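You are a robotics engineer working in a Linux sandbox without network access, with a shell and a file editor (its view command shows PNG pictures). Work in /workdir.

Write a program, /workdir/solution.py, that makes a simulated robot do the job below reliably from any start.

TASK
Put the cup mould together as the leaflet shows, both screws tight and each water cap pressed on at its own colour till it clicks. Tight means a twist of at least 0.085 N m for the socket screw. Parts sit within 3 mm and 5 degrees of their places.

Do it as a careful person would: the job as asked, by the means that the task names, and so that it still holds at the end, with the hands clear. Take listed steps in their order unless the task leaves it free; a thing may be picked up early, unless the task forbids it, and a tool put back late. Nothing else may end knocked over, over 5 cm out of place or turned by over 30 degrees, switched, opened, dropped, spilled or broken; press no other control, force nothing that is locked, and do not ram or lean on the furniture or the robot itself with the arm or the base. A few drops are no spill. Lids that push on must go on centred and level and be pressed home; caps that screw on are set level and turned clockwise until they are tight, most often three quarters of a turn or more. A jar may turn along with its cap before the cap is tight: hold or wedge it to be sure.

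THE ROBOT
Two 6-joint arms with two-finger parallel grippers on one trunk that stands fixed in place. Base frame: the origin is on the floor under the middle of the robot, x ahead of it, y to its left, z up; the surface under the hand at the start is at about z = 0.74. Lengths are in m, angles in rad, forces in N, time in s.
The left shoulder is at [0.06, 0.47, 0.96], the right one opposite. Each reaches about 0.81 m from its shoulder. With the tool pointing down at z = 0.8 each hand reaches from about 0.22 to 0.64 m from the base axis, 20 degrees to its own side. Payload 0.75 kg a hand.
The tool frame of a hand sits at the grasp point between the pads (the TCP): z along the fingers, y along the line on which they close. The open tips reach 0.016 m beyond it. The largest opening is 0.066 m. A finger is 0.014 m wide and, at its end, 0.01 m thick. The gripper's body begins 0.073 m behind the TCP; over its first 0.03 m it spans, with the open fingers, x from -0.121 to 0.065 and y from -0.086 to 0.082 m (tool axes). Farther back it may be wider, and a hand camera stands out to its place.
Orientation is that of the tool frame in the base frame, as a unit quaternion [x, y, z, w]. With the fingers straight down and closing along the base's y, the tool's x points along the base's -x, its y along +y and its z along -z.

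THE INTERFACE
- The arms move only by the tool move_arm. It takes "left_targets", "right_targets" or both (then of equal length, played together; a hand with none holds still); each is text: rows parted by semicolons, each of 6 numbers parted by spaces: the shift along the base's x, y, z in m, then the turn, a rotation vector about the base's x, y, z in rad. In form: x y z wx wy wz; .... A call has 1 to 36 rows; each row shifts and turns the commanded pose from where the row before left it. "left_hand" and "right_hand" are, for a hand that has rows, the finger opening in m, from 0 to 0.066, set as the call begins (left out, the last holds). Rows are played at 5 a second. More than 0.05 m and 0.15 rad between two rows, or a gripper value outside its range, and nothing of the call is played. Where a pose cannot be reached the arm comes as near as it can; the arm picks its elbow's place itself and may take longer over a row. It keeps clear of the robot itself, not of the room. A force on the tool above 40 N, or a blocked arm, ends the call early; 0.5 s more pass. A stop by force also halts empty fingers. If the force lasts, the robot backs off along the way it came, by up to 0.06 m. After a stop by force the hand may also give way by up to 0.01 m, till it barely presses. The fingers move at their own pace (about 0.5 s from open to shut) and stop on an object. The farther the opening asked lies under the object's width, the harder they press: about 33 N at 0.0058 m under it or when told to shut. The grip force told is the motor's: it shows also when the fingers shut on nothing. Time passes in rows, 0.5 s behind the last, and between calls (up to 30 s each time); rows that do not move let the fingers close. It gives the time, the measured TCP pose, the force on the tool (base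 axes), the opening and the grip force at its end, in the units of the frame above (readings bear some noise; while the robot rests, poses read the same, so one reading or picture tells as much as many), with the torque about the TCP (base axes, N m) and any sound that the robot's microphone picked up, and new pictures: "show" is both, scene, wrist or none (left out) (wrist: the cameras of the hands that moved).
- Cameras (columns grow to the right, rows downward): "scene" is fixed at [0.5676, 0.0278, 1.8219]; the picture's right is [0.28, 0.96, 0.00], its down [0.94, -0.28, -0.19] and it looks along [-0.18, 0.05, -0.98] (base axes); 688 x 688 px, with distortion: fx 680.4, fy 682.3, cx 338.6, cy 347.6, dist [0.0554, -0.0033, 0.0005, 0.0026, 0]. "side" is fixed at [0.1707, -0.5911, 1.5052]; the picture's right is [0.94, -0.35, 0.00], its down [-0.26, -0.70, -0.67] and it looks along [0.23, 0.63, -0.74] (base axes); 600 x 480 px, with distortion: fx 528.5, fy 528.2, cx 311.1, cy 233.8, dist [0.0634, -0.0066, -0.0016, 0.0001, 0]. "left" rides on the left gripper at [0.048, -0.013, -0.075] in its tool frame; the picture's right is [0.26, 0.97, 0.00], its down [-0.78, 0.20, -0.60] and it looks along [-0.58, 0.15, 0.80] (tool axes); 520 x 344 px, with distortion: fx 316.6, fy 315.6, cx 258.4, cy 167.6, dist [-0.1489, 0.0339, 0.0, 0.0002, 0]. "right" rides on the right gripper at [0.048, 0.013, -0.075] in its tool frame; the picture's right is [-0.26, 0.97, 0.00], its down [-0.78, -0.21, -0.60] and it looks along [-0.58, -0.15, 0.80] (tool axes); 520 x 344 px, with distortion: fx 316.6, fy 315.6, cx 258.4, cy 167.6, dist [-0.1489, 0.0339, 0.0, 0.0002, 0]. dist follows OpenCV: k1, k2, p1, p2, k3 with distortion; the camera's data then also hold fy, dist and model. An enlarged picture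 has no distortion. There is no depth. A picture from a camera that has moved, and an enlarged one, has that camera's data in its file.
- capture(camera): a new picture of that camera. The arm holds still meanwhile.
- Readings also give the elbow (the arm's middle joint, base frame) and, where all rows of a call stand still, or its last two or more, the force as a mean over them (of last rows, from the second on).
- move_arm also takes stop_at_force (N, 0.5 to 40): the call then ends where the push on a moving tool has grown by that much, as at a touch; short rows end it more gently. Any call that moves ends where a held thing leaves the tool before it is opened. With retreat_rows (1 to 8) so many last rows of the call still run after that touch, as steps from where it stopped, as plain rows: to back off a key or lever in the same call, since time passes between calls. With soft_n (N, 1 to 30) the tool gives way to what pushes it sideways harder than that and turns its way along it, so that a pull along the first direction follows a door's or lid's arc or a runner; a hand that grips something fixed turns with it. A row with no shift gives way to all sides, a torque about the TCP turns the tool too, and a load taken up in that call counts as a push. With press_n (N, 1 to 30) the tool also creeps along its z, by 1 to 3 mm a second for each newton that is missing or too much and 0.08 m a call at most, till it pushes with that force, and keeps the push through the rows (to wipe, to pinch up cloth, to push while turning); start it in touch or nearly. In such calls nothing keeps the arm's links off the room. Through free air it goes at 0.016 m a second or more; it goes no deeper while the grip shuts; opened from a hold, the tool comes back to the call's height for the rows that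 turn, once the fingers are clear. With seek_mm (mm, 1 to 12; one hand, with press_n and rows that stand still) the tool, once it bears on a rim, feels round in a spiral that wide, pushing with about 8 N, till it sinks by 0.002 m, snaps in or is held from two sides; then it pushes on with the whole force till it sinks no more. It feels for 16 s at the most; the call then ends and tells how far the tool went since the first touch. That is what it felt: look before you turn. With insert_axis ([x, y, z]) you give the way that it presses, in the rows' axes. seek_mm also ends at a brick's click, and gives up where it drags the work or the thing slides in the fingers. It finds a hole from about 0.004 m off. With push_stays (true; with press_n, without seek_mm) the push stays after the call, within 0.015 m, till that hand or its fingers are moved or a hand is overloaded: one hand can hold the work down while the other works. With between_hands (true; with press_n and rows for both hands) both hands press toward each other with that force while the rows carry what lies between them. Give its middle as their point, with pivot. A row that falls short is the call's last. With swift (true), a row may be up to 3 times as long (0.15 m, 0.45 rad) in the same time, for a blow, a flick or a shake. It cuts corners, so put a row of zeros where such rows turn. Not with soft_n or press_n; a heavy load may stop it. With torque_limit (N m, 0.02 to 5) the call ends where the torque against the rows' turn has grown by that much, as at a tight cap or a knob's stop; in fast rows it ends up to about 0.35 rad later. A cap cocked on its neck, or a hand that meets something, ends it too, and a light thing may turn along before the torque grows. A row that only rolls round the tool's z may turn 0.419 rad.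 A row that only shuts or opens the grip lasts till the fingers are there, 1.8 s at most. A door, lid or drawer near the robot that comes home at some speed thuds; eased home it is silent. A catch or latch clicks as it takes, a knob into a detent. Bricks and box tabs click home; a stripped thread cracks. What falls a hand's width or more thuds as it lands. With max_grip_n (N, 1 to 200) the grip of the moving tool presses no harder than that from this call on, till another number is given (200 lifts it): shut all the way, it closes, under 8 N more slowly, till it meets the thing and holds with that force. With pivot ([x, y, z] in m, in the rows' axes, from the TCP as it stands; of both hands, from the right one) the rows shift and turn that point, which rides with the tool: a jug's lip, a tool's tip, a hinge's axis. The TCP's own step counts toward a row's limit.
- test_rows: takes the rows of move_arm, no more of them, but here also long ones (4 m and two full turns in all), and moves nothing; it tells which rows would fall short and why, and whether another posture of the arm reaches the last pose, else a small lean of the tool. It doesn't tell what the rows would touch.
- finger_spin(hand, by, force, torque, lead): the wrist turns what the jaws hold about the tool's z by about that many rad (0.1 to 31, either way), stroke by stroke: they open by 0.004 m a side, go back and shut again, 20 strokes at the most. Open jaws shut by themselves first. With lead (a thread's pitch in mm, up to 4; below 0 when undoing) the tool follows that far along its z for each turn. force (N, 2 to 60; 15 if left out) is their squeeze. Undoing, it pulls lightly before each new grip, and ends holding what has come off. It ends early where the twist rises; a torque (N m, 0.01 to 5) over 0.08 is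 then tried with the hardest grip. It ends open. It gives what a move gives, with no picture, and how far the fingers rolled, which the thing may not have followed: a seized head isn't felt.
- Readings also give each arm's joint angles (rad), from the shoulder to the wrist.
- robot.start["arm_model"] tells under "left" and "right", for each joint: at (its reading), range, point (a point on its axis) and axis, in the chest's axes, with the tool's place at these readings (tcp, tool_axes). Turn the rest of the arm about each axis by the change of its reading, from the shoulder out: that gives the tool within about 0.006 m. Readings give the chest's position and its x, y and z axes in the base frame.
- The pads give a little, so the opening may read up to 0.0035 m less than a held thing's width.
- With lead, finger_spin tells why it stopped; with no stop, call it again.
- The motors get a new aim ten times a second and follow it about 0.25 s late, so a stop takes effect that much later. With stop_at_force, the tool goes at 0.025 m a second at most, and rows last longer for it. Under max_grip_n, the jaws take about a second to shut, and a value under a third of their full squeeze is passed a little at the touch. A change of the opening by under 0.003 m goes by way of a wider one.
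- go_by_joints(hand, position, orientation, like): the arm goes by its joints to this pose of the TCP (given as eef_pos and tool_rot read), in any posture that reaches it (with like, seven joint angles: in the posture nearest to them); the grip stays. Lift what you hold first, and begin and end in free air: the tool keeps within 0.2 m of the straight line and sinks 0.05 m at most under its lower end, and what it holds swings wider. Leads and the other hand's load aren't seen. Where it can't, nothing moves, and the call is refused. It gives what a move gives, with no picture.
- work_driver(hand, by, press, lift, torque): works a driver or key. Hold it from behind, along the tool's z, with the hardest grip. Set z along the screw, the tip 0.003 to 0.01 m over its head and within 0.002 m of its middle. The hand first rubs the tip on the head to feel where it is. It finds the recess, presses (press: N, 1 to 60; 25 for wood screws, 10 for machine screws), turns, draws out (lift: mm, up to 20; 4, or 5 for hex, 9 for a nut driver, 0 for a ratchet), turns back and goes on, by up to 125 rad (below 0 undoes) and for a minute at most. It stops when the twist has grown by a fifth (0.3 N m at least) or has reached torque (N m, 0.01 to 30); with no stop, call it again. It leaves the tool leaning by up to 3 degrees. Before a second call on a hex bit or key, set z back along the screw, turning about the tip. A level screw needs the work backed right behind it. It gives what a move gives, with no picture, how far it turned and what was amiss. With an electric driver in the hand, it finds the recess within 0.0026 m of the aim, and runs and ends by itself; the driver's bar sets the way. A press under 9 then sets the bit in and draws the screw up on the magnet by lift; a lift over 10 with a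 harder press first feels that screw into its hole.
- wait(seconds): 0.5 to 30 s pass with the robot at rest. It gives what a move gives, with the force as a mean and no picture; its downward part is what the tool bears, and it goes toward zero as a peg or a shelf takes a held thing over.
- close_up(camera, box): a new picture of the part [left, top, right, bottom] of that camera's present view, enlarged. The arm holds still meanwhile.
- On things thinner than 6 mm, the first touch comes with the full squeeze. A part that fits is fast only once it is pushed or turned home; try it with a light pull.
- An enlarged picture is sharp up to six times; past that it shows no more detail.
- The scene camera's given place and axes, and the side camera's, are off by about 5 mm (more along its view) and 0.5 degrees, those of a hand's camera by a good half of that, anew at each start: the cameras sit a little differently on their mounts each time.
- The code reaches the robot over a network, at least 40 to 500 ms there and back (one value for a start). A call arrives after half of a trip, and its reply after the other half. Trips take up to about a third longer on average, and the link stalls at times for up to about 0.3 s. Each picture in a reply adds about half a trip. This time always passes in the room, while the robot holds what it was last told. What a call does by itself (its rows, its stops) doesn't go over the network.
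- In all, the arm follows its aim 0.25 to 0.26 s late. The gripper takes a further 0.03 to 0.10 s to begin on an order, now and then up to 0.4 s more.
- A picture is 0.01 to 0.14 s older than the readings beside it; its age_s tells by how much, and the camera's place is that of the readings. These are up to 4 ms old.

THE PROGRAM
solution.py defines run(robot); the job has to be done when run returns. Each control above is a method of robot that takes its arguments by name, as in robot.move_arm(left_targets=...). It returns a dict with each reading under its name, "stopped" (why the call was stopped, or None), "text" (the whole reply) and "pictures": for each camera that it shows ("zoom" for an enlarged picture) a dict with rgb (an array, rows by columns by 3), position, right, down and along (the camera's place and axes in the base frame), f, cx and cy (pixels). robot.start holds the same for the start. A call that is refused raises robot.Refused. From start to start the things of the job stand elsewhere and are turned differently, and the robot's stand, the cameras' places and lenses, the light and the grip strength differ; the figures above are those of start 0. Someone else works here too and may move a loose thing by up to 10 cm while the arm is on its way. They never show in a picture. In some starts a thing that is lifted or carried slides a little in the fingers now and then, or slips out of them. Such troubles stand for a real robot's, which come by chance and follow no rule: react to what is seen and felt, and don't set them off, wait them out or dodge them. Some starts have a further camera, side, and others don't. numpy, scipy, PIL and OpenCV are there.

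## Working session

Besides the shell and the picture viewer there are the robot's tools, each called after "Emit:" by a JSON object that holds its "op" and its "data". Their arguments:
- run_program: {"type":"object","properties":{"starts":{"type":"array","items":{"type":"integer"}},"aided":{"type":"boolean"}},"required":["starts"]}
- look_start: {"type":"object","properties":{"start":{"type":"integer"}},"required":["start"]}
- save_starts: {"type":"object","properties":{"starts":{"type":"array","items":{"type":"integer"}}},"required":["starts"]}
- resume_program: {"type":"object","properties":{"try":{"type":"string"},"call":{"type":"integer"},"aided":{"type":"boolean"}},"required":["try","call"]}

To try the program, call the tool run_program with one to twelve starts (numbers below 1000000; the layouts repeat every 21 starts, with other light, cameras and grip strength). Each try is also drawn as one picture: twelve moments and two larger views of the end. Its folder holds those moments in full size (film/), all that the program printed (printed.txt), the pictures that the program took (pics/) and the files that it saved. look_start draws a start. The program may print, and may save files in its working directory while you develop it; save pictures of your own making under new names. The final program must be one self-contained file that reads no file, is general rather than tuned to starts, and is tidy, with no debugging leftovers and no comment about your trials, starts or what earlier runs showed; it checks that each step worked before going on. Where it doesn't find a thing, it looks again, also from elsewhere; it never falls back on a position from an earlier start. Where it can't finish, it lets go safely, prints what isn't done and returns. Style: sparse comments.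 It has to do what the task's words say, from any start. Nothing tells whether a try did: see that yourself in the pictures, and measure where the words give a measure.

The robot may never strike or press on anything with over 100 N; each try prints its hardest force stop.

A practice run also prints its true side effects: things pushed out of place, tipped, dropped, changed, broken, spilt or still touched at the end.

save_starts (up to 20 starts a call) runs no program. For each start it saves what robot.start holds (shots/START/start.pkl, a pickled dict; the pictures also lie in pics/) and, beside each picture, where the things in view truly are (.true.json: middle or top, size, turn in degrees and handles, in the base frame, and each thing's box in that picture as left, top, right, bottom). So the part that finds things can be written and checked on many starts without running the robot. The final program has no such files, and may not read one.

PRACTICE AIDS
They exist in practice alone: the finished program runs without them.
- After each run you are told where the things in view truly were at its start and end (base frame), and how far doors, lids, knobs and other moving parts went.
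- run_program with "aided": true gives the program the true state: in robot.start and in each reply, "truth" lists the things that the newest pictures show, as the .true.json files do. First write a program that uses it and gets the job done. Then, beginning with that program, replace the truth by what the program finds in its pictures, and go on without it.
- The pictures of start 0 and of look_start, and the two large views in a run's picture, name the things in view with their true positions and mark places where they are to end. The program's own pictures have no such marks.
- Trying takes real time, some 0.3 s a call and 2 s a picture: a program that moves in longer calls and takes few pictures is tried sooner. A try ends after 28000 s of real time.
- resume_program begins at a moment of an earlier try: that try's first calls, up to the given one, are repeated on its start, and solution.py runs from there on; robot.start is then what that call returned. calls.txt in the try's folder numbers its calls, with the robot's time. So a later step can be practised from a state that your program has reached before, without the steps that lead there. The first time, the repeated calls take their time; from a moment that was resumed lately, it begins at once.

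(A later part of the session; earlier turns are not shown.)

```bash
cd /workdir && cat src/scout.py src/plan.py
```

```text
PARKING = (0.92, 1.5, -1.4)
ROUGH = np.array([0.001, 0.001, 0.001, 1e-4, 1e-4, 1e-4])


def cloud(arm, poses):
    """Points on the hand and its load, in all these poses."""
    P = [hand_points(arm.side, OPEN, 20)]
    if arm.load:
        P += [apply(arm.grip, s.skin[::4]) for s in arm.load.solids]
    return apply_each(np.array(poses), np.vstack(P)).reshape(-1, 3)


class Scout:
    """Moves both arms about the table, and looks with them."""

    def __init__(self, robot):
        self.robot = robot
        self.world = World(robot)
        self.arms = [Arm(robot, side) for side in ("left", "right")]
        self.out = list(self.arms)

    def other(self, arm):
        return self.arms[1 - self.arms.index(arm)]

    def clearance(self, arm, poses):
        P, other = cloud(arm, poses), self.other(arm)
        beside = cKDTree(cloud(other, [other.tool()])).query(P)[0].min() - 0.015
        return min(gap(P, self.world.bodies(arm.load)).min(), beside)

    def route(self, arm, T):
        """A way up to travelling height and across to T that is within reach and clear of things."""
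        up = arm.way_up(arm.tool())
        a, b = arm.polar(up[-1]), arm.polar(T)
        choices = [[]] + [[np.r_[c[0], r, c[2:]] for c in (a, b)] for r in (0.5, 0.43, 0.36)]
        choices += [[np.r_[(a[0] + b[0]) / 2, 0.3, a[2], (a[3] + b[3]) / 2, 0]]]
        choices += [[np.r_[c[0], r, c[2] + rise, c[3], 0] for c in (a, b)] for r, rise in ((0.4, 0), (0.27, 0.03))]
        least = min(0.012, self.clearance(arm, [up[-1], T]) - 0.002)
        for via in choices:
            across = np.array(arm.sweep(a, *via, b))
            if arm.reaches(across[:-1]).all() and self.clearance(arm, across) > least:
                return up[1:] + list(across[:-1]) + [T]
            log("   barred", a.round(2), b.round(2), arm.reaches(across[:-1]).mean().round(2), arm.joints(across)[:, 4].min().round(2), round(self.clearance(arm, across), 3), round(least, 3))  #D
        raise Trouble(f"no way for the {arm.side} arm")

    def travel(self, arm, way, opening=None):
        """Goes to the upper end of the way, and down it."""
        other = self.other(arm)
        if other in self.out and not other.load:
            self.park(other)
        self.out = [arm] + [other] * (other in self.out)
        arm.go(self.route(arm, way[-1]) + way[-2::-1], opening)

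    def park(self, arm, bearing=PARKING[0]):
        arm.go(self.route(arm, arm.folded(bearing)))
        self.out = [a for a in self.out if a is not arm] + [arm] * (bearing < 0)

    def clear_view(self):
        """Parks each arm where it hides least of the table from the scene camera."""
        eye = np.array(self.robot.start["pictures"]["scene"]["position"])
        for arm in sorted(self.arms, key=lambda a: a not in self.out):
            bearing = min(PARKING, key=lambda b: arm.shadow(arm.folded(b), eye) + 0.02 * PARKING.index(b))
            if arm in self.out or bearing != PARKING[0]:
                self.park(arm, bearing)

    def lookout(self, arm, point, turn, lean, distance=None):
        """A pose at travelling height from which the hand's camera looks at the point, or as near as it gets."""
        bearing = np.arctan2(*(point - SHOULDER[arm.side])[1::-1])
        R = tool_rot(bearing + turn, lean)
        eye, along = R @ arm.mount[:3, 3], R @ rot((0, 0.1, 0)) @ arm.mount[:3, 2]
        distance = distance or np.hypot(*along[:2]) * (point[2] - TRAVEL - eye[2]) / along[2]
        return arm.ascent(pose(R, [*(point - eye)[:2] - distance * along[:2] / np.hypot(*along[:2]), TRAVEL]), 0)[0]

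    def calibrate(self, arm):
        world, views = self.world, []
        centre = world.one("base").middle
        own = min((t.middle for t in world.things if t.loose), key=lambda p: abs(p[1] - 0.8 * SHOULDER[arm.side][1]))
        for point, turn, lean in ((own, 0, 0), (centre, 0, 0.05), (centre, 0.7, 0.15), (centre, -0.7, 0.15), (centre, 0, 0.4)):
            T = self.lookout(arm, point, turn, lean)
            if arm.reaches(T):
                self.travel(arm, [T], OPEN)
                views.append(arm.view())
        arm.calibrate_mount(views)
        bodies = world.bodies(world.one("leaflet"))
        shares = [arm.locate(view, bodies, doubt=0.0003) for view in views[1:] + views[:1]]
        if sum(share > 0.55 for share in shares) < 2:
            raise Trouble(f"the {arm.side} hand's camera does not find the mould")
        for view in views:
            view.T = arm.tool(view.q) @ arm.mount
            world.look_with_hand(view, arm.own_fingers(view.q))

    def look_round(self, point, turn=0.0):
        """Looks at what stands round the point with a hand's camera."""
        options = []
        for arm, lean in product(self.arms, (0.3, 0.5, 0.7, 0.9)):
            T = self.lookout(arm, point, turn, lean)
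            if arm.reaches(T) and self.clearance(arm, [T]) > 0.02:
                x, y, z = apply(inv(T @ arm.mount), point)
                options.append((np.hypot(x / z, y / z + 0.1) + 0.2 * lean + 0.2 * (arm not in self.out), arm, T))
        if options:
            _, arm, T = min(options, key=first)
            self.travel(arm, [T], OPEN)
            view = arm.view()
            arm.locate(view, self.world.bodies(self.world.one("leaflet")), doubt=0.001)
            self.world.look_with_hand(view, arm.own_fingers())

    def search(self, places=()):
        """Looks for the missing parts: at the likely places, then from the scene camera, then all over the table."""
        for turn, place in product((0, 0.8, -0.8), places):
            if self.world.missing():
                self.look_round(np.r_[place[:2], TABLE], turn)
        if places and self.world.missing():
            self.clear_view()
            self.world.look_again("scene")
        for k, y in enumerate(np.arange(-0.45, 0.5, 0.18)):
            for x in (0.33, 0.5, 0.65)[::(-1) ** k]:
                if self.world.missing():
                    self.look_round(np.array([x, y, TABLE]))

    def look_at(self, arm, thing, reach=9):
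        """Sets a standing part's place right from the hand's picture."""
        world, view = self.world, arm.view()
        others = world.bodies(thing, world.one("leaflet"))
        arm.locate(view, [*others, thing.body], doubt=0.001)
        others += [arm.own_fingers(), self.other(arm).own_fingers()]
        T = slide(view, thing.solids, thing.T, others, reach, 0.004 if self.other(arm).load is thing else 1e-6)
        score = match(view, thing.solids, T, others)[0]
        log("   seen", thing.kind, round(score, 2), ((T - thing.T)[:3, 3] * 1e3).round(1))  #D
        if score < 0.36:
            world.not_there.append(Thing(thing.kind, thing.T))
            raise Trouble(f"the {thing.kind} is not where it was")
        thing.T = T

    def sight(self, arm, but=None):
        """Takes a picture at the mould, and from it the places of the hand, its load and the top plate."""
        view, things = arm.view(), self.world.things
        if arm.load:
            arm.check_grip(view)
        fixed = [t for t in things if t is not but and (t.placed or t.kind in ("base", "rack", "holder"))]
        hiding = [t.body for t in things if t.kind != "leaflet" and t not in fixed]
        arm.locate(view, [t.body for t in fixed], [*hiding, self.other(arm).own_fingers()])
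        top = self.world.top()
        if top.loose and top is not but:
            others = [*self.world.bodies(top), arm.own_fingers()]
            D, seen, _ = align(view, [top.body], others, top.T[:3, 3], [4e-4, 4e-4, 1e-6, 1e-6, 1e-6, 0.002], (3, 2, 2))
            if seen > 0.6:
                top.T = D @ top.T
            log("   top", round(seen, 2), ((top.T - self.world.one("base").T)[:2, 3] * 1e3).round(2))  #D
        return view

    def vantages(self, arm, point, poses):
        """The poses, clear of the other hand in these poses, from which the point shows; each with its line of sight."""
        other = self.other(arm)
        taken, bodies = cKDTree(cloud(other, poses)), self.world.bodies(other.load)
        for turn, lean, distance in product(np.linspace(-1.2, 1.2, 9), (0.2, 0.45, 0.7, 0.9), (0.15, 0.22, 0.28, 0.34, 0.42)):
            T = self.lookout(arm, point, turn, lean, distance)
            eye, P = (T @ arm.mount)[:3, 3], cloud(arm, [T])
            x, y, z = apply(inv(T @ arm.mount), point)
            if abs(x) < 0.55 * z and -0.2 * z < y < 0.35 * z and strain(arm, T) < 5 and taken.query(P)[0].min() > 0.04:
                if gap(P, bodies).min() > 0.02 and not hidden(point[None] + 0.002 * UP, eye, [*bodies, other.own_fingers()])[0]:
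                    yield T, point - eye

    def posts(self, arm, point, poses):
        """Two vantages from which the other hand, between them, sees best where something is."""
        found = [(T, (np.eye(3) - np.outer(ray, ray) / (ray @ ray)) / (ray @ ray))
                 for T, ray in self.vantages(self.other(arm), point, [*poses, *arm.way_up(arm.tool(), *arm.retreat)])]
        pairs = [(np.trace(np.linalg.inv(a + b + 0.1 * np.eye(3))), [A, B]) for (A, a), (B, b) in combinations(found, 2)]
        log("   posts", len(found), [((T @ self.other(arm).mount)[:3, 3] - point).round(2) for T in min(pairs, key=first)[1]] if pairs else "")  #D
        return min(pairs, key=first)[1] if pairs else [T for T, _ in found]

    def watch(self, arm, target, point, posts, doubt):
        """Measures, with the other hand's camera, how the load stands to the target at the point."""
        helper, thing, world = self.other(arm), arm.load, self.world
        arm.feel_load()
        thing.T, doubt = arm.held(), np.diag(doubt) ** 2
        before = thing.T  #D
        for post in posts:
            if np.linalg.norm((helper.tool() - post)[:3, 3]) > 0.01:
                self.travel(helper, [post], OPEN)
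            view, hands = helper.view(), [arm.own_fingers(), helper.own_fingers()]
            helper.locate(view, world.bodies(thing, world.one("leaflet")), [thing.body, *hands], 0.0005)
            near = helper.enlarge(view, (point + thing.T[:3, 3]) / 2 + 0.004 * UP, 0.05)
            D, seen, _ = pinpoint(near, [target.body], [*world.bodies(target), *hands], point, np.diag(ROUGH) ** 2)
            view.T, near.T = inv(D) @ view.T, inv(D) @ near.T
            log("   target", round(seen, 2), (small_motion(D, point)[:3] * 1e3).round(2))  #D
            for picture in (view, near) if thing.kind == "key" else (near,):
                D, share, left = pinpoint(picture, [thing.body], [*world.bodies(thing), *hands], thing.T[:3, 3], doubt)
                log("   load", round(share, 2), (small_motion(D, thing.T[:3, 3]) * 1e3).round(2))  #D
                if min(seen, share) > 0.3:
                    thing.T, doubt = D @ thing.T, left
            DATA.append(("watch", CALLS[3], target.kind, target.T.copy(), thing.kind, before, thing.T.copy(), arm.own_fingers()[1], arm.width, view, near)) if len(DATA) < 30 else 0  #D
        arm.grip = inv(arm.tool()) @ thing.T
        posts.reverse()


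# For each kind: its width where it is held, the heights over its foot at which the fingertips may end,
# and the top of the band on which they bear (mm).
HOLD = {"core": (30, [22.5], 30), "ring": (38, [2.5], 9), "pillar": (12, [29, 41], 68), "stripper": (52, [2.5], 10),
        "cavity": (52, [12, 16], 28), "insert": (18, [29.8], 38), "runner": (52, [3], 14), "screw": (10, [16, 18.5], 23.5),
        "bush": (24, [15.5], 24.3), "collar": (48, [2.8], 10.8), "red cap": (22, [6], 17.5), "blue cap": (22, [6], 17.5),
        "head": (10, [18.7], 23.5)}
# A plate can also be held by the web between its two big holes.
WEB = {"stripper": 21.4, "cavity": 22.6, "runner": 41.7}
PAD = np.array([(-6.1, 0, 0), (-0.9, 0, 15.3), (9.1, 0, 15.3), (12.1, 0, 0)]) * MM
LEANS = np.radians([0, 8, 15, 22, 29, 36, 41, 46, 50, 54])
LOOK_BACK = 0.055


def block_points(*sections, step):
    """Points on the skin of a body given by its sections, (y, x0, x1, z0, z1) in mm."""
    sections, P = np.array(sections, float), []
    ys = np.linspace(*sections[[0, -1], 0], 2 + int(np.ptp(sections[:, 0]) / step))
    for y in ys:
        x0, x1, z0, z1 = (np.interp(y, sections[:, 0], c) for c in sections.T[1:])
        xs, zs = (np.linspace(a, b, 2 + int((b - a) / step)) for a, b in ((x0, x1), (z0, z1)))
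        P += [(x, y, z) for x in xs for z in zs if x in (x0, x1) or z in (z0, z1) or y in ys[[0, -1]]]
    return np.array(P) * MM


@lru_cache
def hand_points(side, opening, step=7):
    """Points on the hand's skin, in the tool frame: rail, camera, bracket with its strut, wrist and fingers."""
    camera = 13 if side == "right" else -13
    P = [block_points((-84, -21, 21, -104, -75), (-25, -32, 32, -104, -75), (25, -32, 32, -104, -75),
                      (84, -21, 21, -104, -75), step=step),
         block_points((camera - 12, 32, 66, -99, -74), (camera + 12, 32, 66, -99, -74), step=step),
         block_points((-28, -120, -56, -138, -95), (28, -120, -56, -138, -95), step=1.5 * step),
         block_points((-15, -56, -32, -120, -95), (15, -56, -32, -120, -95), step=step),
         block_points((-33, -36, 36, -235, -104), (33, -36, 36, -235, -104), step=2 * step)]
    sections = np.array([(15.3, -0.9, 9.1, 0, 2.5), (-38, -19, 20, 4.5, 25), (-50, -28, 29, 6, 25), (-75, -24, 24, 6, 26)])
    for z in np.r_[15.3:-8:-0.4 * step, -10:-75:-step]:
        x0, x1, y0, y1 = (np.interp(-z, -sections[:, 0], c) for c in sections.T[1:])
        P.append(np.array([(x, s * (opening / MM / 2 + y), z) for x in np.linspace(x0, x1, 4) for y in (y0, y1)
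                           for s in (1, -1)]) * MM)
    return np.vstack(P)


Hold = namedtuple("Hold", "cost lean tool width openings")


def holds(kind):
    """The ways to hold a part, each with the tool's pose in the part's frame."""
    width, heights, top = HOLD[kind]
    plate = kind in PLATES
    styles = [(0.5 * k, 0, width, height, (14, 9, 6), LEANS) for k, height in enumerate(heights)]
    if plate:
        styles.append((30, np.pi / 2, WEB[kind], top - 7, (10,), LEANS[:5]))
    out = []
    for cost, heading, width, height, margins, leans in styles:
        for lean, shift in product(leans, (0,) if plate else (0, -0.002, 0.002, -0.0035, 0.0035)):
            R = tool_rot(0, lean)
            T = pose(R, [shift - R[0] @ PINCH, 0, height * MM - (PAD @ R[2]).min()])
            x, _, z = apply(T, PAD[::-1]).T
            bearing = top * MM - np.interp(0, np.maximum.accumulate(x), z)
            if bearing > 0.0028:
                out.append(Hold(cost + 5 * lean ** 2 + (shift / 0.0022) ** 2 + (0.004 / bearing) ** 2, lean,
                                pose(rz(heading)) @ T, width * MM, [(width + m) * MM for m in margins]))
    return out


def hold_at(cost, lean, x, z, width):
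    R = tool_rot(0, lean)
    return Hold(cost, lean, pose(R, np.array([x, 0, z]) * MM - R @ PINCH), width * MM, [(width + m) * MM for m in (14, 9, 6)])


def side_holds(kind):
    """The ways to hold a part from its side, so as to lay it down anew."""
    width, heights, top = HOLD[kind]
    return [hold_at(5 * (lean - np.pi / 2) ** 2, side * lean, -side * shift, (heights[-1] + top) / 2, width)
            for lean, side, shift in product(np.radians(np.arange(60, 145, 12)), (1, -1), (0, 2))]


HOLDS = {kind: holds(kind) for kind in HOLD}
HOLDS["key"] = [hold_at(5 * lean ** 2, lean, 1.5, KEY - 11, 16) for lean in np.radians(np.arange(0, 67, 6))]
END_HOLDS = [hold_at(0, lean, -27, KEY - 11, 16) for lean in np.radians([48, 54, 60])]


def yaw_of(T):
    return np.arctan2(T[1, 0], T[0, 0])


def upright(yaw, foot):
    return pose(rz(yaw), foot)


CELL, FAR = 0.003, 0.018
CORNER, CELLS = np.array([0.1, -0.75, TABLE - 0.006]), (270, 500, 92)


@lru_cache(60)
def imprint(solid, place):
    T = np.reshape(place, (4, 4))
    P = apply(T, solid.skin)
    lo, hi = (np.clip((p - CORNER) / CELL, 0, CELLS).astype(int) for p in (P.min(0) - FAR, P.max(0) + FAR + CELL))
    box = tuple(map(slice, lo, hi))
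    cells = CORNER + CELL * np.mgrid[box].reshape(3, -1).T
    return box, solid.gap(apply(inv(T), cells)).reshape(hi - lo).astype(np.float32)


class Room:
    """How far each place over the table lies from the nearest thing, up to FAR."""

    def __init__(self, bodies):
        self.bodies = bodies
        self.field = np.empty(CELLS, np.float32)
        self.field[:] = np.minimum(CORNER[2] - TABLE + CELL * np.arange(CELLS[2]), FAR)
        for solids, T in bodies:
            for box, gaps in (imprint(s, tuple(T.flat)) for s in solids):
                np.minimum(self.field[box], gaps, out=self.field[box])

    def gap(self, P):
        return map_coordinates(self.field, np.moveaxis((P - CORNER) / CELL, -1, 0), order=1, mode="nearest")

    def rise(self, kind, foot):
        """How far a part must be lifted to pass over what stands near it."""
        reach = np.linalg.norm(SHAPES[kind][0].hi[:2]) + 0.03
        P = np.vstack([apply(T, s.skin) for solids, T in self.bodies for s in solids if solids is not SHAPES["leaflet"]])
        return max(P[np.hypot(*(P - foot)[:, :2].T) < reach, 2].max(initial=0) + 0.01 - foot[2], 0.025)


# `turn` is about the part's own axis. The empty hand comes or goes by `back` along its fingers;
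# `way` is the lift and the way back with the part.
Stance = namedtuple("Stance", "cost turn opening back way")
Plan = namedtuple("Plan", "cost arm hold take put")
NO_STANCE = Stance(np.inf, np.eye(4), OPEN, 0, (0, 0))
NO_PLAN = Plan(np.inf, None, None, None, None)
LOW_WAYS = [(0.005, 0.06), (0.02, 0.06), (0.005, 0.1), (0.02, 0.1), (0.005, 0.14)]


def strain(arm, poses):
    """A cost for an elbow that is nearly straight and a wrist that is little bent or far rolled."""
    q = arm.joints(poses)
    cost = (np.maximum(0.95 - q[..., 2], 0) / 0.3) ** 2 + (np.maximum(0.55 - q[..., 4], 0) / 0.2) ** 2 + q[..., 5] ** 2 / 3
    return np.where(arm.reaches(poses), cost, np.inf)


def crowding(room, P):
    """A cost for how near points come to things or, less so, to the table; infinite where they touch."""
    height, gaps = P[..., 2] - TABLE, room.gap(P)
    table = np.where(gaps > height - 0.0002, 0.003, 0)
    nearest = (gaps + table).min(-1)
    cost = np.maximum(0.01 / np.maximum(nearest + 0.001, 1e-4) - 0.6, 0) ** 2
    return np.where((nearest > 0.0004) & (height.min(-1) > 0.0012), cost, np.inf)


def good_enough(choices, rate):
    """The cost and the best of the choices, which are rated in turn till one is good; later ones cost more."""
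    best = (np.inf, choices[0])
    for k, choice in enumerate(choices):
        if best[0] > 1.5 * k + 0.5 or k == 0:
            best = min(best, (rate(choice) + 1.5 * k, choice), key=first)
    return best


def turns(kind, T, mould):
    """The turns about a part's own axis that make no matter, with a cost for each."""
    if kind == "key":
        offs = np.radians(np.tile(np.arange(-21, 22, 7), 2))
        return offs + np.repeat([0, np.pi], 7), 20 * offs ** 2
    if kind in PLATES or abs(T[2, 2]) < 0.9:
        return np.array([0, np.pi]), 0
    return yaw_of(mould) - yaw_of(T) + np.radians(np.arange(0, 360, 7.5)), 0


class Stances:
    """The ways for one hand to take a part from T, or to put it there."""

    def __init__(self, room, arm, kind, T, taking, holds=None):
        self.room, self.arm, self.kind, self.holds, self.known = room, arm, kind, holds or HOLDS[kind], {}
        rise = room.rise(kind, T[:3, 3])
        self.ways = [(rise, 0.0)] + (LOW_WAYS if taking else [])
        angles, extra = turns(kind, T, room.bodies[0][1])
        self.turns = np.array([pose(rz(a)) for a in angles])
        tools = T @ self.turns @ np.array([h.tool for h in self.holds])[:, None]
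        costs = strain(arm, np.array([tools, raised(tools, 0.025 if taking else rise), backed(tools, LOOK_BACK)])).max(0) + extra
        costs += [[3 * arm.mishaps[kind, hold.lean]] for hold in self.holds]
        high = tools.copy()
        high[..., 2, 3] = TRAVEL + 0.03
        costs[(arm.joints(high)[..., 4] < LOWEST[4]) | (tools[..., 2, 2] > -0.38)] = np.inf
        self.tools, self.costs, self.bounds = tools, costs, costs.copy()
        for h, hold in enumerate(self.holds):
            fit = costs[h] < np.inf
            if fit.any():
                P = apply_each(tools[h, fit], hand_points(arm.side, hold.openings[-1], 30))
                self.bounds[h, fit] += crowding(room, P)

    def best(self, h):
        """The best stance with hold h."""
        if h not in self.known:
            best = NO_STANCE
            for y in np.argsort(self.bounds[h])[:12]:
                if self.bounds[h, y] < best.cost - 0.5:
                    best = min(best, self.closely(h, y, best.cost - self.costs[h, y]), key=first)
            self.known[h] = best
        return self.known[h]

    def least(self):
        """The cost of the best hold and stance."""
        costs, best = np.array([hold.cost for hold in self.holds]), np.inf
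        bounds = costs + self.bounds.min(1)
        for h in np.argsort(bounds):
            if bounds[h] < 0.8 * best - 1:
                best = min(best, costs[h] + self.best(h).cost)
        return best

    def rate(self, poses, P):
        poses = np.array(poses)
        return crowding(self.room, apply_each(poses, P).reshape(-1, 3)) if self.arm.reaches(poses).all() else np.inf

    def closely(self, h, y, limit):
        arm, hold, tool = self.arm, self.holds[h], self.tools[h, y]
        skin = apply(inv(hold.tool), np.vstack([s.skin for s in SHAPES[self.kind]]))

        def loaded(way):
            poses = arm.way_up(tool, *way)
            free = len(spaced(way[0])) - 1
            part = self.room.gap(apply_each(np.array(poses[free:]), skin)).min()
            return self.rate(poses[1:], hand_points(arm.side, hold.width)) if part > 0.0025 else np.inf

        near = [backed(tool, d) for d in (0, 0.012, 0.03)]
        cost, opening = good_enough(hold.openings, lambda o: self.rate(near, hand_points(arm.side, o)))
        if cost >= limit:
            return NO_STANCE
        far, back = good_enough((LOOK_BACK, 0.1, 0.14),
                                lambda d: self.rate(arm.way_up(tool, 0, d)[3:], hand_points(arm.side, opening)))
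        if far >= limit:
            return NO_STANCE
        out, way = good_enough(self.ways, loaded)
        return Stance(self.costs[h, y] + max(cost, far, out), self.turns[y], opening, back, way)


def carry(takes, puts, best=NO_PLAN):
    """The best plan that joins the two, if it beats the one given."""
    bounds = np.array([hold.cost for hold in takes.holds]) + takes.bounds.min(1) + 1.5 * puts.bounds.min(1)
    for h in np.argsort(bounds):
        if bounds[h] < 0.85 * best.cost - 0.5 and takes.best(h).cost < np.inf:
            hold, take, put = takes.holds[h], takes.best(h), puts.best(h)
            best = min(best, Plan(hold.cost + take.cost + 1.5 * put.cost, takes.arm, hold, take, put), key=first)
    return best


def stroke(room, arm, hold, foot, step, least, most):
    """The cost and the falling headings of the best stroke about the upright through foot; its sizes are in degrees."""
    yaws, best = np.radians(np.arange(360, -360, -step)), (np.inf, None)
    tools = np.array([upright(yaw, foot) for yaw in yaws]) @ hold.tool
    strains = strain(arm, np.array([tools, raised(tools, 0.02)])).max(0)
    fit = strains < 4
    if fit.any():
        P = hand_points(arm.side, hold.openings[0], 14)
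        fit[fit] = room.gap(apply_each(tools[fit], P[P[:, 2] < 0])).min(1) > 0.005
    for n in range(round(least / step), round(most / step) + 1, 2):
        for i in np.flatnonzero(np.convolve(fit, np.ones(n + 1), "valid") > n):
            best = min(best, (hold.cost + 300 / (n * step) + strains[i:i + n + 1].mean(), yaws[i:i + n + 1]), key=first)
    return best
```

```bash
cd /workdir && cat src/world.py src/find.py
```

```text
PLATES = ("stripper", "cavity", "runner")
COUNT = {"stripper": 1, "cavity": 1, "runner": 1, "pillar": 2, "collar": 1, "ring": 2, "insert": 2, "core": 2,
         "red cap": 1, "blue cap": 1, "bush": 1, "screw": 2}
HALF_TURN = pose(rz(np.pi))
RACK_BEHIND, HOLDER_BESIDE = pose(p=(0, 0.137, 0)), pose(p=(0.24, 0.137, 0))
IN_HOLDER = pose(p=KEY_FOOT * MM * UP)


class Thing:
    def __init__(self, kind, T):
        self.kind, self.T, self.solids = kind, T, SHAPES[kind]
        self.loose, self.round = kind in COUNT, isinstance(self.solids[0], Turned)
        self.placed, self.turned, self.twisted, self.heading = False, 0.0, 0.0, None

    @property
    def body(self):
        return self.solids, self.T

    @property
    def fallen(self):
        return self.T[2, 2] < 0.9

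    @property
    def middle(self):
        return apply(self.T, (self.solids[0].lo + self.solids[0].hi) / 2)


def gap(P, bodies, far=0.05):
    """How far each of the points lies from the nearest body, up to far."""
    out = np.full(P.shape[:-1], far)
    for solids, T in bodies:
        local = apply(inv(T), P)
        for s in solids:
            near = ((local > s.lo - far) & (local < s.hi + far)).all(-1)
            if near.any():
                out[near] = np.minimum(out[near], s.gap(local[near]))
    return out


def pose_of(view, bodies):
    """The share of the bodies' edges that shows, and the first body's pose, when they are fitted as one."""
    T = bodies[0][1]
    D, share, _ = align(view, bodies, [], T[:3, 3], [0.01] * 5 + [0.03], (10, 8, 6, 4, 3, 2, 2))
    return share, D @ T


def colour_fits(kind, warm, red):
    if kind == "red cap":
        return red > 0.2 and red > 0.72 * warm
    if kind == "blue cap":
        return warm < -0.12
    if kind == "stripper":
        return warm < -0.04
    if kind in ("core", "collar"):
        return warm > 0.1 and red < 0.72 * warm
    return -0.08 < warm < (0.45 if kind == "ring" else 0.2)


class World:
    """What stands where. Its frame is the base frame, but for the scene camera's error along the table."""

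    def __init__(self, robot):
        self.robot = robot
        self.things = []
        self.corrections = {}
        self.upset, self.not_there, self.lost = set(), [], []

    def bodies(self, *but):
        return [t.body for t in self.things if t not in but]

    def one(self, kind):
        return next(t for t in self.things if t.kind == kind)

    def top(self):
        """The plate that lies uppermost in the mould, or the base."""
        return max((t for t in self.things if t.kind == "base" or t.placed and t.kind in PLATES), key=lambda t: t.T[2, 3])

    def missing(self):
        return [k for k, n in COUNT.items() if sum(t.kind == k for t in self.things) < n]

    def picture(self, camera, box=None, white=None):
        if box is None:
            view = View(self.robot.capture(camera=camera)["pictures"][camera])
        else:
            view = View(self.robot.close_up(camera=camera, box=[int(b) for b in box])["pictures"]["zoom"])
        view.T = self.corrections.get(camera, np.eye(4)) @ view.T
        view.white = table_colour(view) if white is None else white
        return view

    def enlarge(self, camera, whole, uv, size):
        size = min(int(size), whole.w)
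        extent = np.array([size, size * whole.h // whole.w])
        corner = np.clip(uv - extent / 2, 0, (whole.w, whole.h) - extent).astype(int)
        return self.picture(camera, [*corner, *(corner + extent)], whole.white)

    def mould_view(self, camera, whole, base):
        points = np.vstack([apply(base @ pose(p=(0, y, z)), SHAPES["base"][1].skin) for y, z in ((0, 0.06), (0.09, 0))])
        uv = whole.project(points)
        size = (np.ptp(uv, axis=0) * (1, whole.w / whole.h)).max()
        return self.enlarge(camera, whole, (uv.min(0) + uv.max(0)) / 2, size + 16)

    def tiles(self, camera, whole):
        """Enlarged pictures that cover the table."""
        uv = plan_view(whole, 0.02, 0.02)[0][2:-2, 3:-3].reshape(-1, 2)
        uv = uv[whole.within(uv)]
        size = int(whole.w * 0.00062 / pixel_size(whole, self.one("base").middle))
        extent = np.array([size, size * whole.h // whole.w])
        counts = np.maximum(np.ceil((np.ptp(uv, axis=0) - 30) / (extent - 30)), 1).astype(int)
        us, vs = (np.linspace(a, b, n) for a, b, n in zip(uv.min(0) + extent / 2, uv.max(0) - extent / 2, counts))
        return [self.enlarge(camera, whole, np.array([u, v]), size) for u in us for v in vs
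                if (np.abs(uv - (u, v)) < extent / 2 - 15).all(1).sum() > 6]

    def find_fixtures(self, camera):
        whole = self.picture(camera)
        for guess in flat_search(whole, SHAPES["base"][0], 3):
            view = self.mould_view(camera, whole, guess)
            share, seen = max((pose_of(view, [(SHAPES["base"], guess @ turn)]) for turn in (np.eye(4), HALF_TURN)),
                              key=first)
            if share > 0.55:
                break
        else:
            raise Trouble("the mould's base is not in sight")
        both = pose_of(view, [(SHAPES["base"], seen), (SHAPES["rack"], seen @ RACK_BEHIND)])
        if both[0] > 0.85 * share:
            seen = both[1]
        eye = view.T[:3, 3]
        place = eye + (seen[:3, 3] - eye) * (TABLE - eye[2]) / (seen[2, 3] - eye[2])
        base = pose(rz(np.arctan2(seen[1, 0], seen[0, 0])), place)
        self.corrections[camera] = base @ inv(seen)
        for v in (whole, view):
            v.T = self.corrections[camera] @ v.T
        warm = tint(view, view.project(apply(base, [[(s * (NIPPLE[0] + 10) * MM, NIPPLE[1] * MM, 0.012) for s in (1, -1)]])))[0]
        self.red_side = 1 if warm[0, 0] > warm[0, 1] else -1
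        self.things = [Thing("base", base), Thing("leaflet", find_leaflet(whole, base))]
        tiles = self.tiles(camera, whole)
        self.find_fixture(tiles, "rack", [base @ RACK_BEHIND, *flat_search(whole, SHAPES["rack"][0], 2)])
        self.find_key(whole, tiles)
        return whole, tiles

    def find_fixture(self, views, kind, guesses):
        score, T = max((self.try_fit(views, kind, T @ turn) for T in guesses for turn in (np.eye(4), HALF_TURN)), key=first)
        self.things.append(Thing(kind, T))
        log(kind, round(score, 2), ((inv(self.one("base").T) @ T)[:2, 3] * 1e3).round(1), np.degrees(np.arctan2(T[1, 0], T[0, 0])).round())  #D

    def find_key(self, whole, tiles):
        base = self.one("base").T
        self.things = [t for t in self.things if t.kind not in ("key", "holder")]
        self.find_fixture(tiles, "key", [base @ HOLDER_BESIDE @ IN_HOLDER, find_handle(whole) @ IN_HOLDER])
        under = pose(base[:3, :3], [*self.one("key").T[:2, 3], TABLE])
        self.find_fixture(tiles, "holder", [under, under @ pose(rz(np.pi / 2))])

    def try_fit(self, views, kind, T, others=()):
        """A score for such a thing near T, and the pose in which it fits best."""
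        thing, others = Thing(kind, T), [*self.bodies(), *others]
        view = clearest(views, thing.middle)
        thing.T = slide(view, thing.solids, T, others)
        return self.score(view, thing, others), thing.T

    def score(self, view, thing, others):
        score, sight, colour = match(view, thing.solids, thing.T, others)
        if thing.loose and not colour_fits(thing.kind, *colour):
            return 0.0
        errors = sum(np.linalg.norm(t.middle - thing.middle) < 0.006 and t.T[:3, 2] @ thing.T[:3, 2] > 0.8 for t in self.not_there)
        return score * min(1.0, 0.5 + sight) - 0.06 * errors

    def has_room(self, kind, T):
        if any(t.kind == kind and np.linalg.norm((t.T - T)[:3, 3]) < 0.003 for t in self.lost):
            return all(np.linalg.norm((t.T - T)[:3, 3]) > 0.005 for t in self.things if t.kind == kind)
        if kind == "pillar" and np.linalg.norm(self.rack_holes() - T[:3, 3], axis=1).min() < 0.003:
            return all(np.linalg.norm(t.T[:3, 3] - T[:3, 3]) > 0.01 for t in self.things if t.kind == kind)
        return gap(apply(T, SHAPES[kind][0].skin), self.bodies()).min() > -0.0025

    def rack_holes(self):
        rack = self.one("rack")
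        return apply(rack.T, [(x, y, 0.004) for x, y, d in rack.solids[0].holes if d > 0.012])

    def accept(self, views, guesses, least, others=()):
        """Takes in the best of the guesses, (kind, pose) pairs, for the things that are missing."""
        fits = [(*self.try_fit(views, kind, T, others), kind) for kind, T in guesses]
        for score, T, kind in sorted(fits, key=lambda f: -f[0]):
            if score > least and kind in self.missing() and self.has_room(kind, T):
                thing = Thing(kind, T)
                if self.score(clearest(views, thing.middle), thing, [*self.bodies(), *others]) > least:
                    self.things.append(thing)

    def strange_spots(self, views, others):
        """Places on the table near which a picture shows edges that no known thing explains."""
        spots = np.array([(x, y, TABLE) for x in np.arange(*AREA[:, 0], 0.04) for y in np.arange(*AREA[:, 1], 0.04)])
        strange = {}
        for view in views:
            known = np.zeros((view.h, view.w), np.uint8)
            for solids, T in [*self.bodies(), *others]:
                for s in solids:
                    P = apply(inv(view.T) @ T, s.skin)
                    uv = view.pixels(P[(P[:, 2] > 0.01) & (np.hypot(P[:, 0], P[:, 1]) < 1.4 * P[:, 2])])
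                    if len(uv) > 2:
                        cv2.fillConvexPoly(known, cv2.convexHull(uv.astype(np.int32)), 1)
            edges = (view.ridges(2).max(0) > 0.45) & (cv2.dilate(known, np.ones((9, 9))) == 0)
            strange[view] = cv2.distanceTransform((~edges).astype(np.uint8), cv2.DIST_L2, 3)
        for spot in spots:
            view = clearest(views, spot + 0.01 * UP)
            uv, reach = view.project(spot + 0.01 * UP), 0.036 / pixel_size(view, spot)
            if view.within(uv, -reach / 2) and view.sample(uv[None, None], strange[view])[0, 0] < reach:
                yield spot

    def postures(self, kind):
        """How such a part may stand or, once it has been upset, lie on a level face."""
        rests = SHAPES[kind][0].rests() if kind in self.upset else []
        lying = [pose(rz(a)) @ T for T in rests if T[2, 2] > -0.9 for a in np.arange(24) * np.pi / 12]
        return [np.eye(4), *lying, *(T for T in rests if T[2, 2] < -0.9 and kind not in ("ring", "collar", "pillar"))]

    def guesses(self, views, kind, spots):
        postures = self.postures(kind)
        found = [cell_search(clearest(views, p + 0.015 * UP), SHAPES[kind], pose(p=p) @ T, 0.02) for p in spots for T in postures]
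        out, count = [], 6 if len(postures) == 1 else 14
        for score, T in sorted(found, key=lambda f: -f[0]):
            if score > 0.4 and len(out) < count and self.has_room(kind, T):
                if all(np.linalg.norm((T - U)[:3, 3]) > 0.004 + 0.006 * (T[2, 2] < 0.9) or T[:3, 2] @ U[:3, 2] < 0.8 for _, U in out):
                    out.append((kind, T))
        return out

    def find_parts(self, whole, views, others=(), least=0.55):
        """Looks for the parts that are missing, standing on the table, in the rack or on the mould's base."""
        self.accept(views, [(t.kind, t.T) for t in self.lost if t.T[2, 3] > TABLE + 0.002], least, others)
        plates = [k for k in self.missing() if k in PLATES]
        self.accept(views, [(k, T) for k in plates for T in flat_search(whole, SHAPES[k][0], 4)], least, others)
        if "pillar" in self.missing():
            self.accept(views, [("pillar", pose(p=p)) for p in self.rack_holes()], least, others)
        top = self.top()
        decks = [*apply(self.one("base").T, grid((X, 0.12, 0.04), (Y, 0.04, 0.04)) + 0.012 * UP)]
        if top.kind == "runner":
            decks += [*apply(top.T, grid((X, 0.08, 0.04), (Y, 0.01, 0.01)) + 0.014 * UP)]
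        for on_table in (True, False):
            kinds = [k for k in self.missing() if k not in PLATES]
            spots = list(self.strange_spots(views, others)) if on_table and kinds else decks
            for group in ([k for k in kinds if k != "screw"], [k for k in kinds if k == "screw"]):
                self.accept(views, [g for k in group for g in self.guesses(views, k, spots)], least + 0.05 * (not on_table), others)

    def revise(self, whole, views, others=()):
        """Forgets the loose parts that do not show where they should, and looks for those that are missing."""
        for thing in [t for t in self.things if t.loose and not t.placed]:
            view, rest = clearest(views, thing.middle), [*self.bodies(thing), *others]
            if view.within(view.project(thing.middle), 10) and pixel_size(view, thing.middle) < 0.0013:
                T = slide(view, thing.solids, thing.T, rest)
                score, sight, _ = match(view, thing.solids, T, rest)
                log("   still there", thing.kind, round(score, 2), round(sight, 2), ((T - thing.T)[:2, 3] * 1e3).round(1))  #D
                if sight > 0.75 and score < 0.25:
                    self.things.remove(thing)
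                elif sight > 0.75 and score > 0.6 and np.linalg.norm((T - thing.T)[:3, 3]) > 0.003:
                    thing.T = T
        if self.missing():
            log("   looking for", self.missing())  #D
            self.find_parts(whole, views, others)
            log("   missing", self.missing())  #D

    def look_again(self, camera):
        whole = self.picture(camera)
        self.revise(whole, self.tiles(camera, whole))

    def look_with_hand(self, view, own_fingers):
        view.white = table_colour(view, [own_fingers, *self.bodies()])
        self.revise(view, [view], [own_fingers])


AREA = np.array([(0.2, -0.66), (0.84, 0.68)])
X, Y = np.eye(3)[:2]


def plan_view(view, height, step):
    """Where a grid of points at this height over the table lies in the picture, and the grid's x and y."""
    x, y = (np.arange(a, b, step) for a, b in AREA.T)
    return view.project(np.stack([*np.meshgrid(x, y), np.full((len(y), len(x)), TABLE + height)], -1)), x, y


def best_places(maps, x, y, points, channels, count):
    """Slides and turns a flat pattern over the maps; channels(yaw) tells which map each of its points reads."""
    step = x[1] - x[0]
    pad = int(np.abs(points[:, :2]).max() * 1.5 / step)
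    maps = np.pad(maps, ((0, 0), (pad, pad), (pad, pad)))
    best, yaw = np.zeros((2, len(y), len(x)), np.float32)
    for a in np.radians(np.arange(-90, 90, 3)):
        score = np.zeros_like(best)
        for (i, j, _), k in zip(np.round(points @ rz(a).T / step).astype(int) + pad, channels(a)):
            score += maps[k, j:j + len(y), i:i + len(x)]
        yaw[score > best] = a
        best = np.maximum(best, score)
    out = []
    for _ in range(count):
        j, i = np.unravel_index(best.argmax(), best.shape)
        out.append(pose(rz(yaw[j, i]), (x[i], y[j], TABLE)))
        cv2.circle(best, (int(i), int(j)), int(0.025 / step), 0, -1)
    return out


def flat_search(view, solid, count):
    """Likely poses, but for half a turn, of a flat-topped body on the table."""
    uv, x, y = plan_view(view, solid.hi[2], 0.002)
    E = np.vstack(solid.curves(UP, 0.006))
    E = E[E[:, 2] > solid.hi[2] - 1e-6]
    maps = ridge_maps(view.sample(uv), 2) * view.within(uv)
    return best_places(maps, x, y, E[:, :3], lambda a: direction_bins(E[:, 3:] @ rz(a + np.pi / 2).T), count)


def table_colour(view, hiding=()):
    points = grid((X, 0.2, 0.01), (Y, 0.6, 0.01)) + (0.47, 0, TABLE)
    uv = view.project(points)
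    seen = view.within(uv) & ~hidden(points, view.T[:3, 3], hiding)
    return np.median(view.sample(uv[None], view.rgb)[0, seen] if seen.any() else view.rgb.reshape(-1, 3), 0) + 1.0


def tint(view, uv):
    """How much warmer (red over blue) and redder (red over green) than the table the picture is there."""
    r, g, b = np.moveaxis((view.sample(uv, view.rgb) + 1.0) / view.white, -1, 0)
    return (r - b) / (r + b), (r - g) / (r + g)


def find_handle(view):
    handle = SHAPES["key"][0]
    uv, x, y = plan_view(view, handle.hi[2] - 0.004, 0.002)
    warm, red = tint(view, uv)
    orange = (warm > 0.3) & (warm > 1.3 * red) & (red > 0.1) & view.within(uv)
    inside = grid((X, 0.037, 0.004), (Y, 0.005, 0.005))
    around = np.vstack([grid((X, 0.037, 0.004)) + s * 0.018 * Y for s in (1, -1)])
    maps = np.array([orange, -0.5 * orange], np.float32)
    return best_places(maps, x, y, np.vstack([inside, around]), lambda a: [0] * len(inside) + [1] * len(around), 1)[0]


def find_leaflet(view, base):
    """The sheet stands behind the mould, and is brighter than what lies around it."""
    sheet = SHAPES["leaflet"][0]
    E = np.vstack(sheet.curves(UP, 0.02))
    inward = np.cross(np.cross(*sheet.lines[:2, 1] - sheet.lines[:2, 0]), E[:, 3:])
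    inward /= np.linalg.norm(inward, axis=1)[:, None]
    grey = np.log(view.rgb.mean(2, dtype=np.float32) + 10)
    shifts = grid((base[:3, 0], 0.16, 0.004), (base[:3, 1], 0.12, 0.004))
    best = (-np.inf, None)
    for a in np.radians(np.arange(-30, 31, 2)):
        T = base @ pose(rz(a), 0.27 * Y)
        inner, outer = (view.project((apply(T, E[:, :3] + k * inward) + shifts[:, None]).astype(np.float32))
                        for k in (0.003, -0.015))
        score = (np.minimum(view.sample(inner, grey) - view.sample(outer, grey), 0.4) * view.within(outer)).sum(1)
        best = max(best, (score.max(), pose(p=shifts[score.argmax()]) @ T), key=lambda b: b[0])
    return best[1]


def clearest(views, point):
    """The view in which the point lies farthest from the border."""
    def room(view):
        uv = view.project(point)
        return min(*uv, *((view.w, view.h) - uv))
    return max(views, key=room)


def pixel_size(view, point):
    return np.linalg.norm(view.T[:3, 3] - point) / view.f[0]


def match(view, solids, T, others):
    """How well a body's edges show (0 to 1), how much of it is in sight, and its tint."""
    spacing = min(4.0, 0.003 / pixel_size(view, T[:3, 3]))
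    E = outline(view, solids, T, others, spacing)
    if len(E) < 8:
        return 0.0, 0.0, (0.0, 0.0)
    sight = len(E) / len(outline(view, solids, T, (), spacing, -1e4))
    colour = [float(c.mean()) for c in tint(view, pixels_and_normals(view, E, T)[0][None])]
    return float(shift_scores(view, E, T, np.zeros((1, 3)), 2)[0]), sight, colour


def cell_search(view, solids, T, half):
    """The best place for the body within half of T on its plane, and its score."""
    size = pixel_size(view, T[:3, 3])
    E = outline(view, solids, T, (), max(4.0, np.linalg.norm(solids[0].hi - solids[0].lo) / size / 12), -1e4)
    shifts = grid((X, half + size, 3 * size), (Y, half + size, 3 * size))
    scores = shift_scores(view, E, T, shifts, 4)
    return scores.max(), pose(p=shifts[scores.argmax()]) @ T


def slide(view, solids, T, others, reach=5, rise=1e-6):
    """The pose on its plane, give or take rise, in which the body fits the picture best."""
    turn = 1e-6 if isinstance(solids[0], Turned) and abs(T[2, 2]) > 0.9 else 0.06
    spread, middle = [0.004, 0.004, rise, 1e-6, 1e-6, turn], apply(T, (solids[0].lo + solids[0].hi) / 2)
    return align(view, [(solids, T)], others, middle, spread, (reach, 4, 3, 2, 2))[0] @ T


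def pinpoint(view, bodies, others, pivot, doubt):
    """Like align, for a covariance as the prior. It searches first, and takes no depth from how large things show."""
    size, E = pixel_size(view, pivot), scene_outline(view, bodies, others, 5)
    if len(E) < 8:
        return np.eye(4), 0.0, doubt
    H = null_space([np.r_[pivot - view.T[:3, 3], 0, 0, 0]]).T
    prior = H @ doubt @ H.T + 1e-12 * np.eye(5)
    shifts = grid(*[(a, 2.5 * np.sqrt(a @ doubt[:3, :3] @ a), 2 * size) for a in view.T[:3, :2].T])
    costs = (shifts @ np.linalg.inv(doubt[:3, :3] + np.eye(3) * (2 * size) ** 2) * shifts).sum(1)
    start = np.r_[shifts[(shift_scores(view, E, np.eye(4), shifts, 4) - 0.004 * costs).argmax()], 0, 0, 0]
    D, share, C = align(view, bodies, others, pivot, H.T @ np.linalg.cholesky(prior), (6, 4, 3, 2, 2), start)
    gain = doubt @ H.T @ np.linalg.inv(prior)
    left = doubt - gain @ (prior - H @ C @ H.T) @ gain.T + np.diag([size] * 3 + [10 * size] * 3) ** 2
    return motion(gain @ H @ small_motion(D, pivot), pivot), share, left


def socket_heading(views, screw, others):
    """The heading of a corner of the screw's socket, but for sixths of a turn, and how clearly it shows."""
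    yaws, scores = np.radians(np.arange(0, 60, 2)), np.zeros(30)
    for view in views:
        T = pinpoint(view, [(SHAPES["screw"], screw)], others, screw[:3, 3], np.diag([0.0007] * 3 + [1e-6] * 3) ** 2)[0] @ screw
        for k, yaw in enumerate(yaws):
            turned = pose(rz(yaw), T[:3, 3])
            E = outline(view, SOCKET, turned, others, 1.5)
            if len(E) > 8:
                scores[k] += shift_scores(view, E, turned, grid((X, 0.0002, 0.0001), (Y, 0.0002, 0.0001)), 1).max() / len(views)
    wave = (scores - scores.min()) ** 2 @ np.exp(6j * yaws)
    return np.angle(wave) / 6, np.ptp(scores)
```

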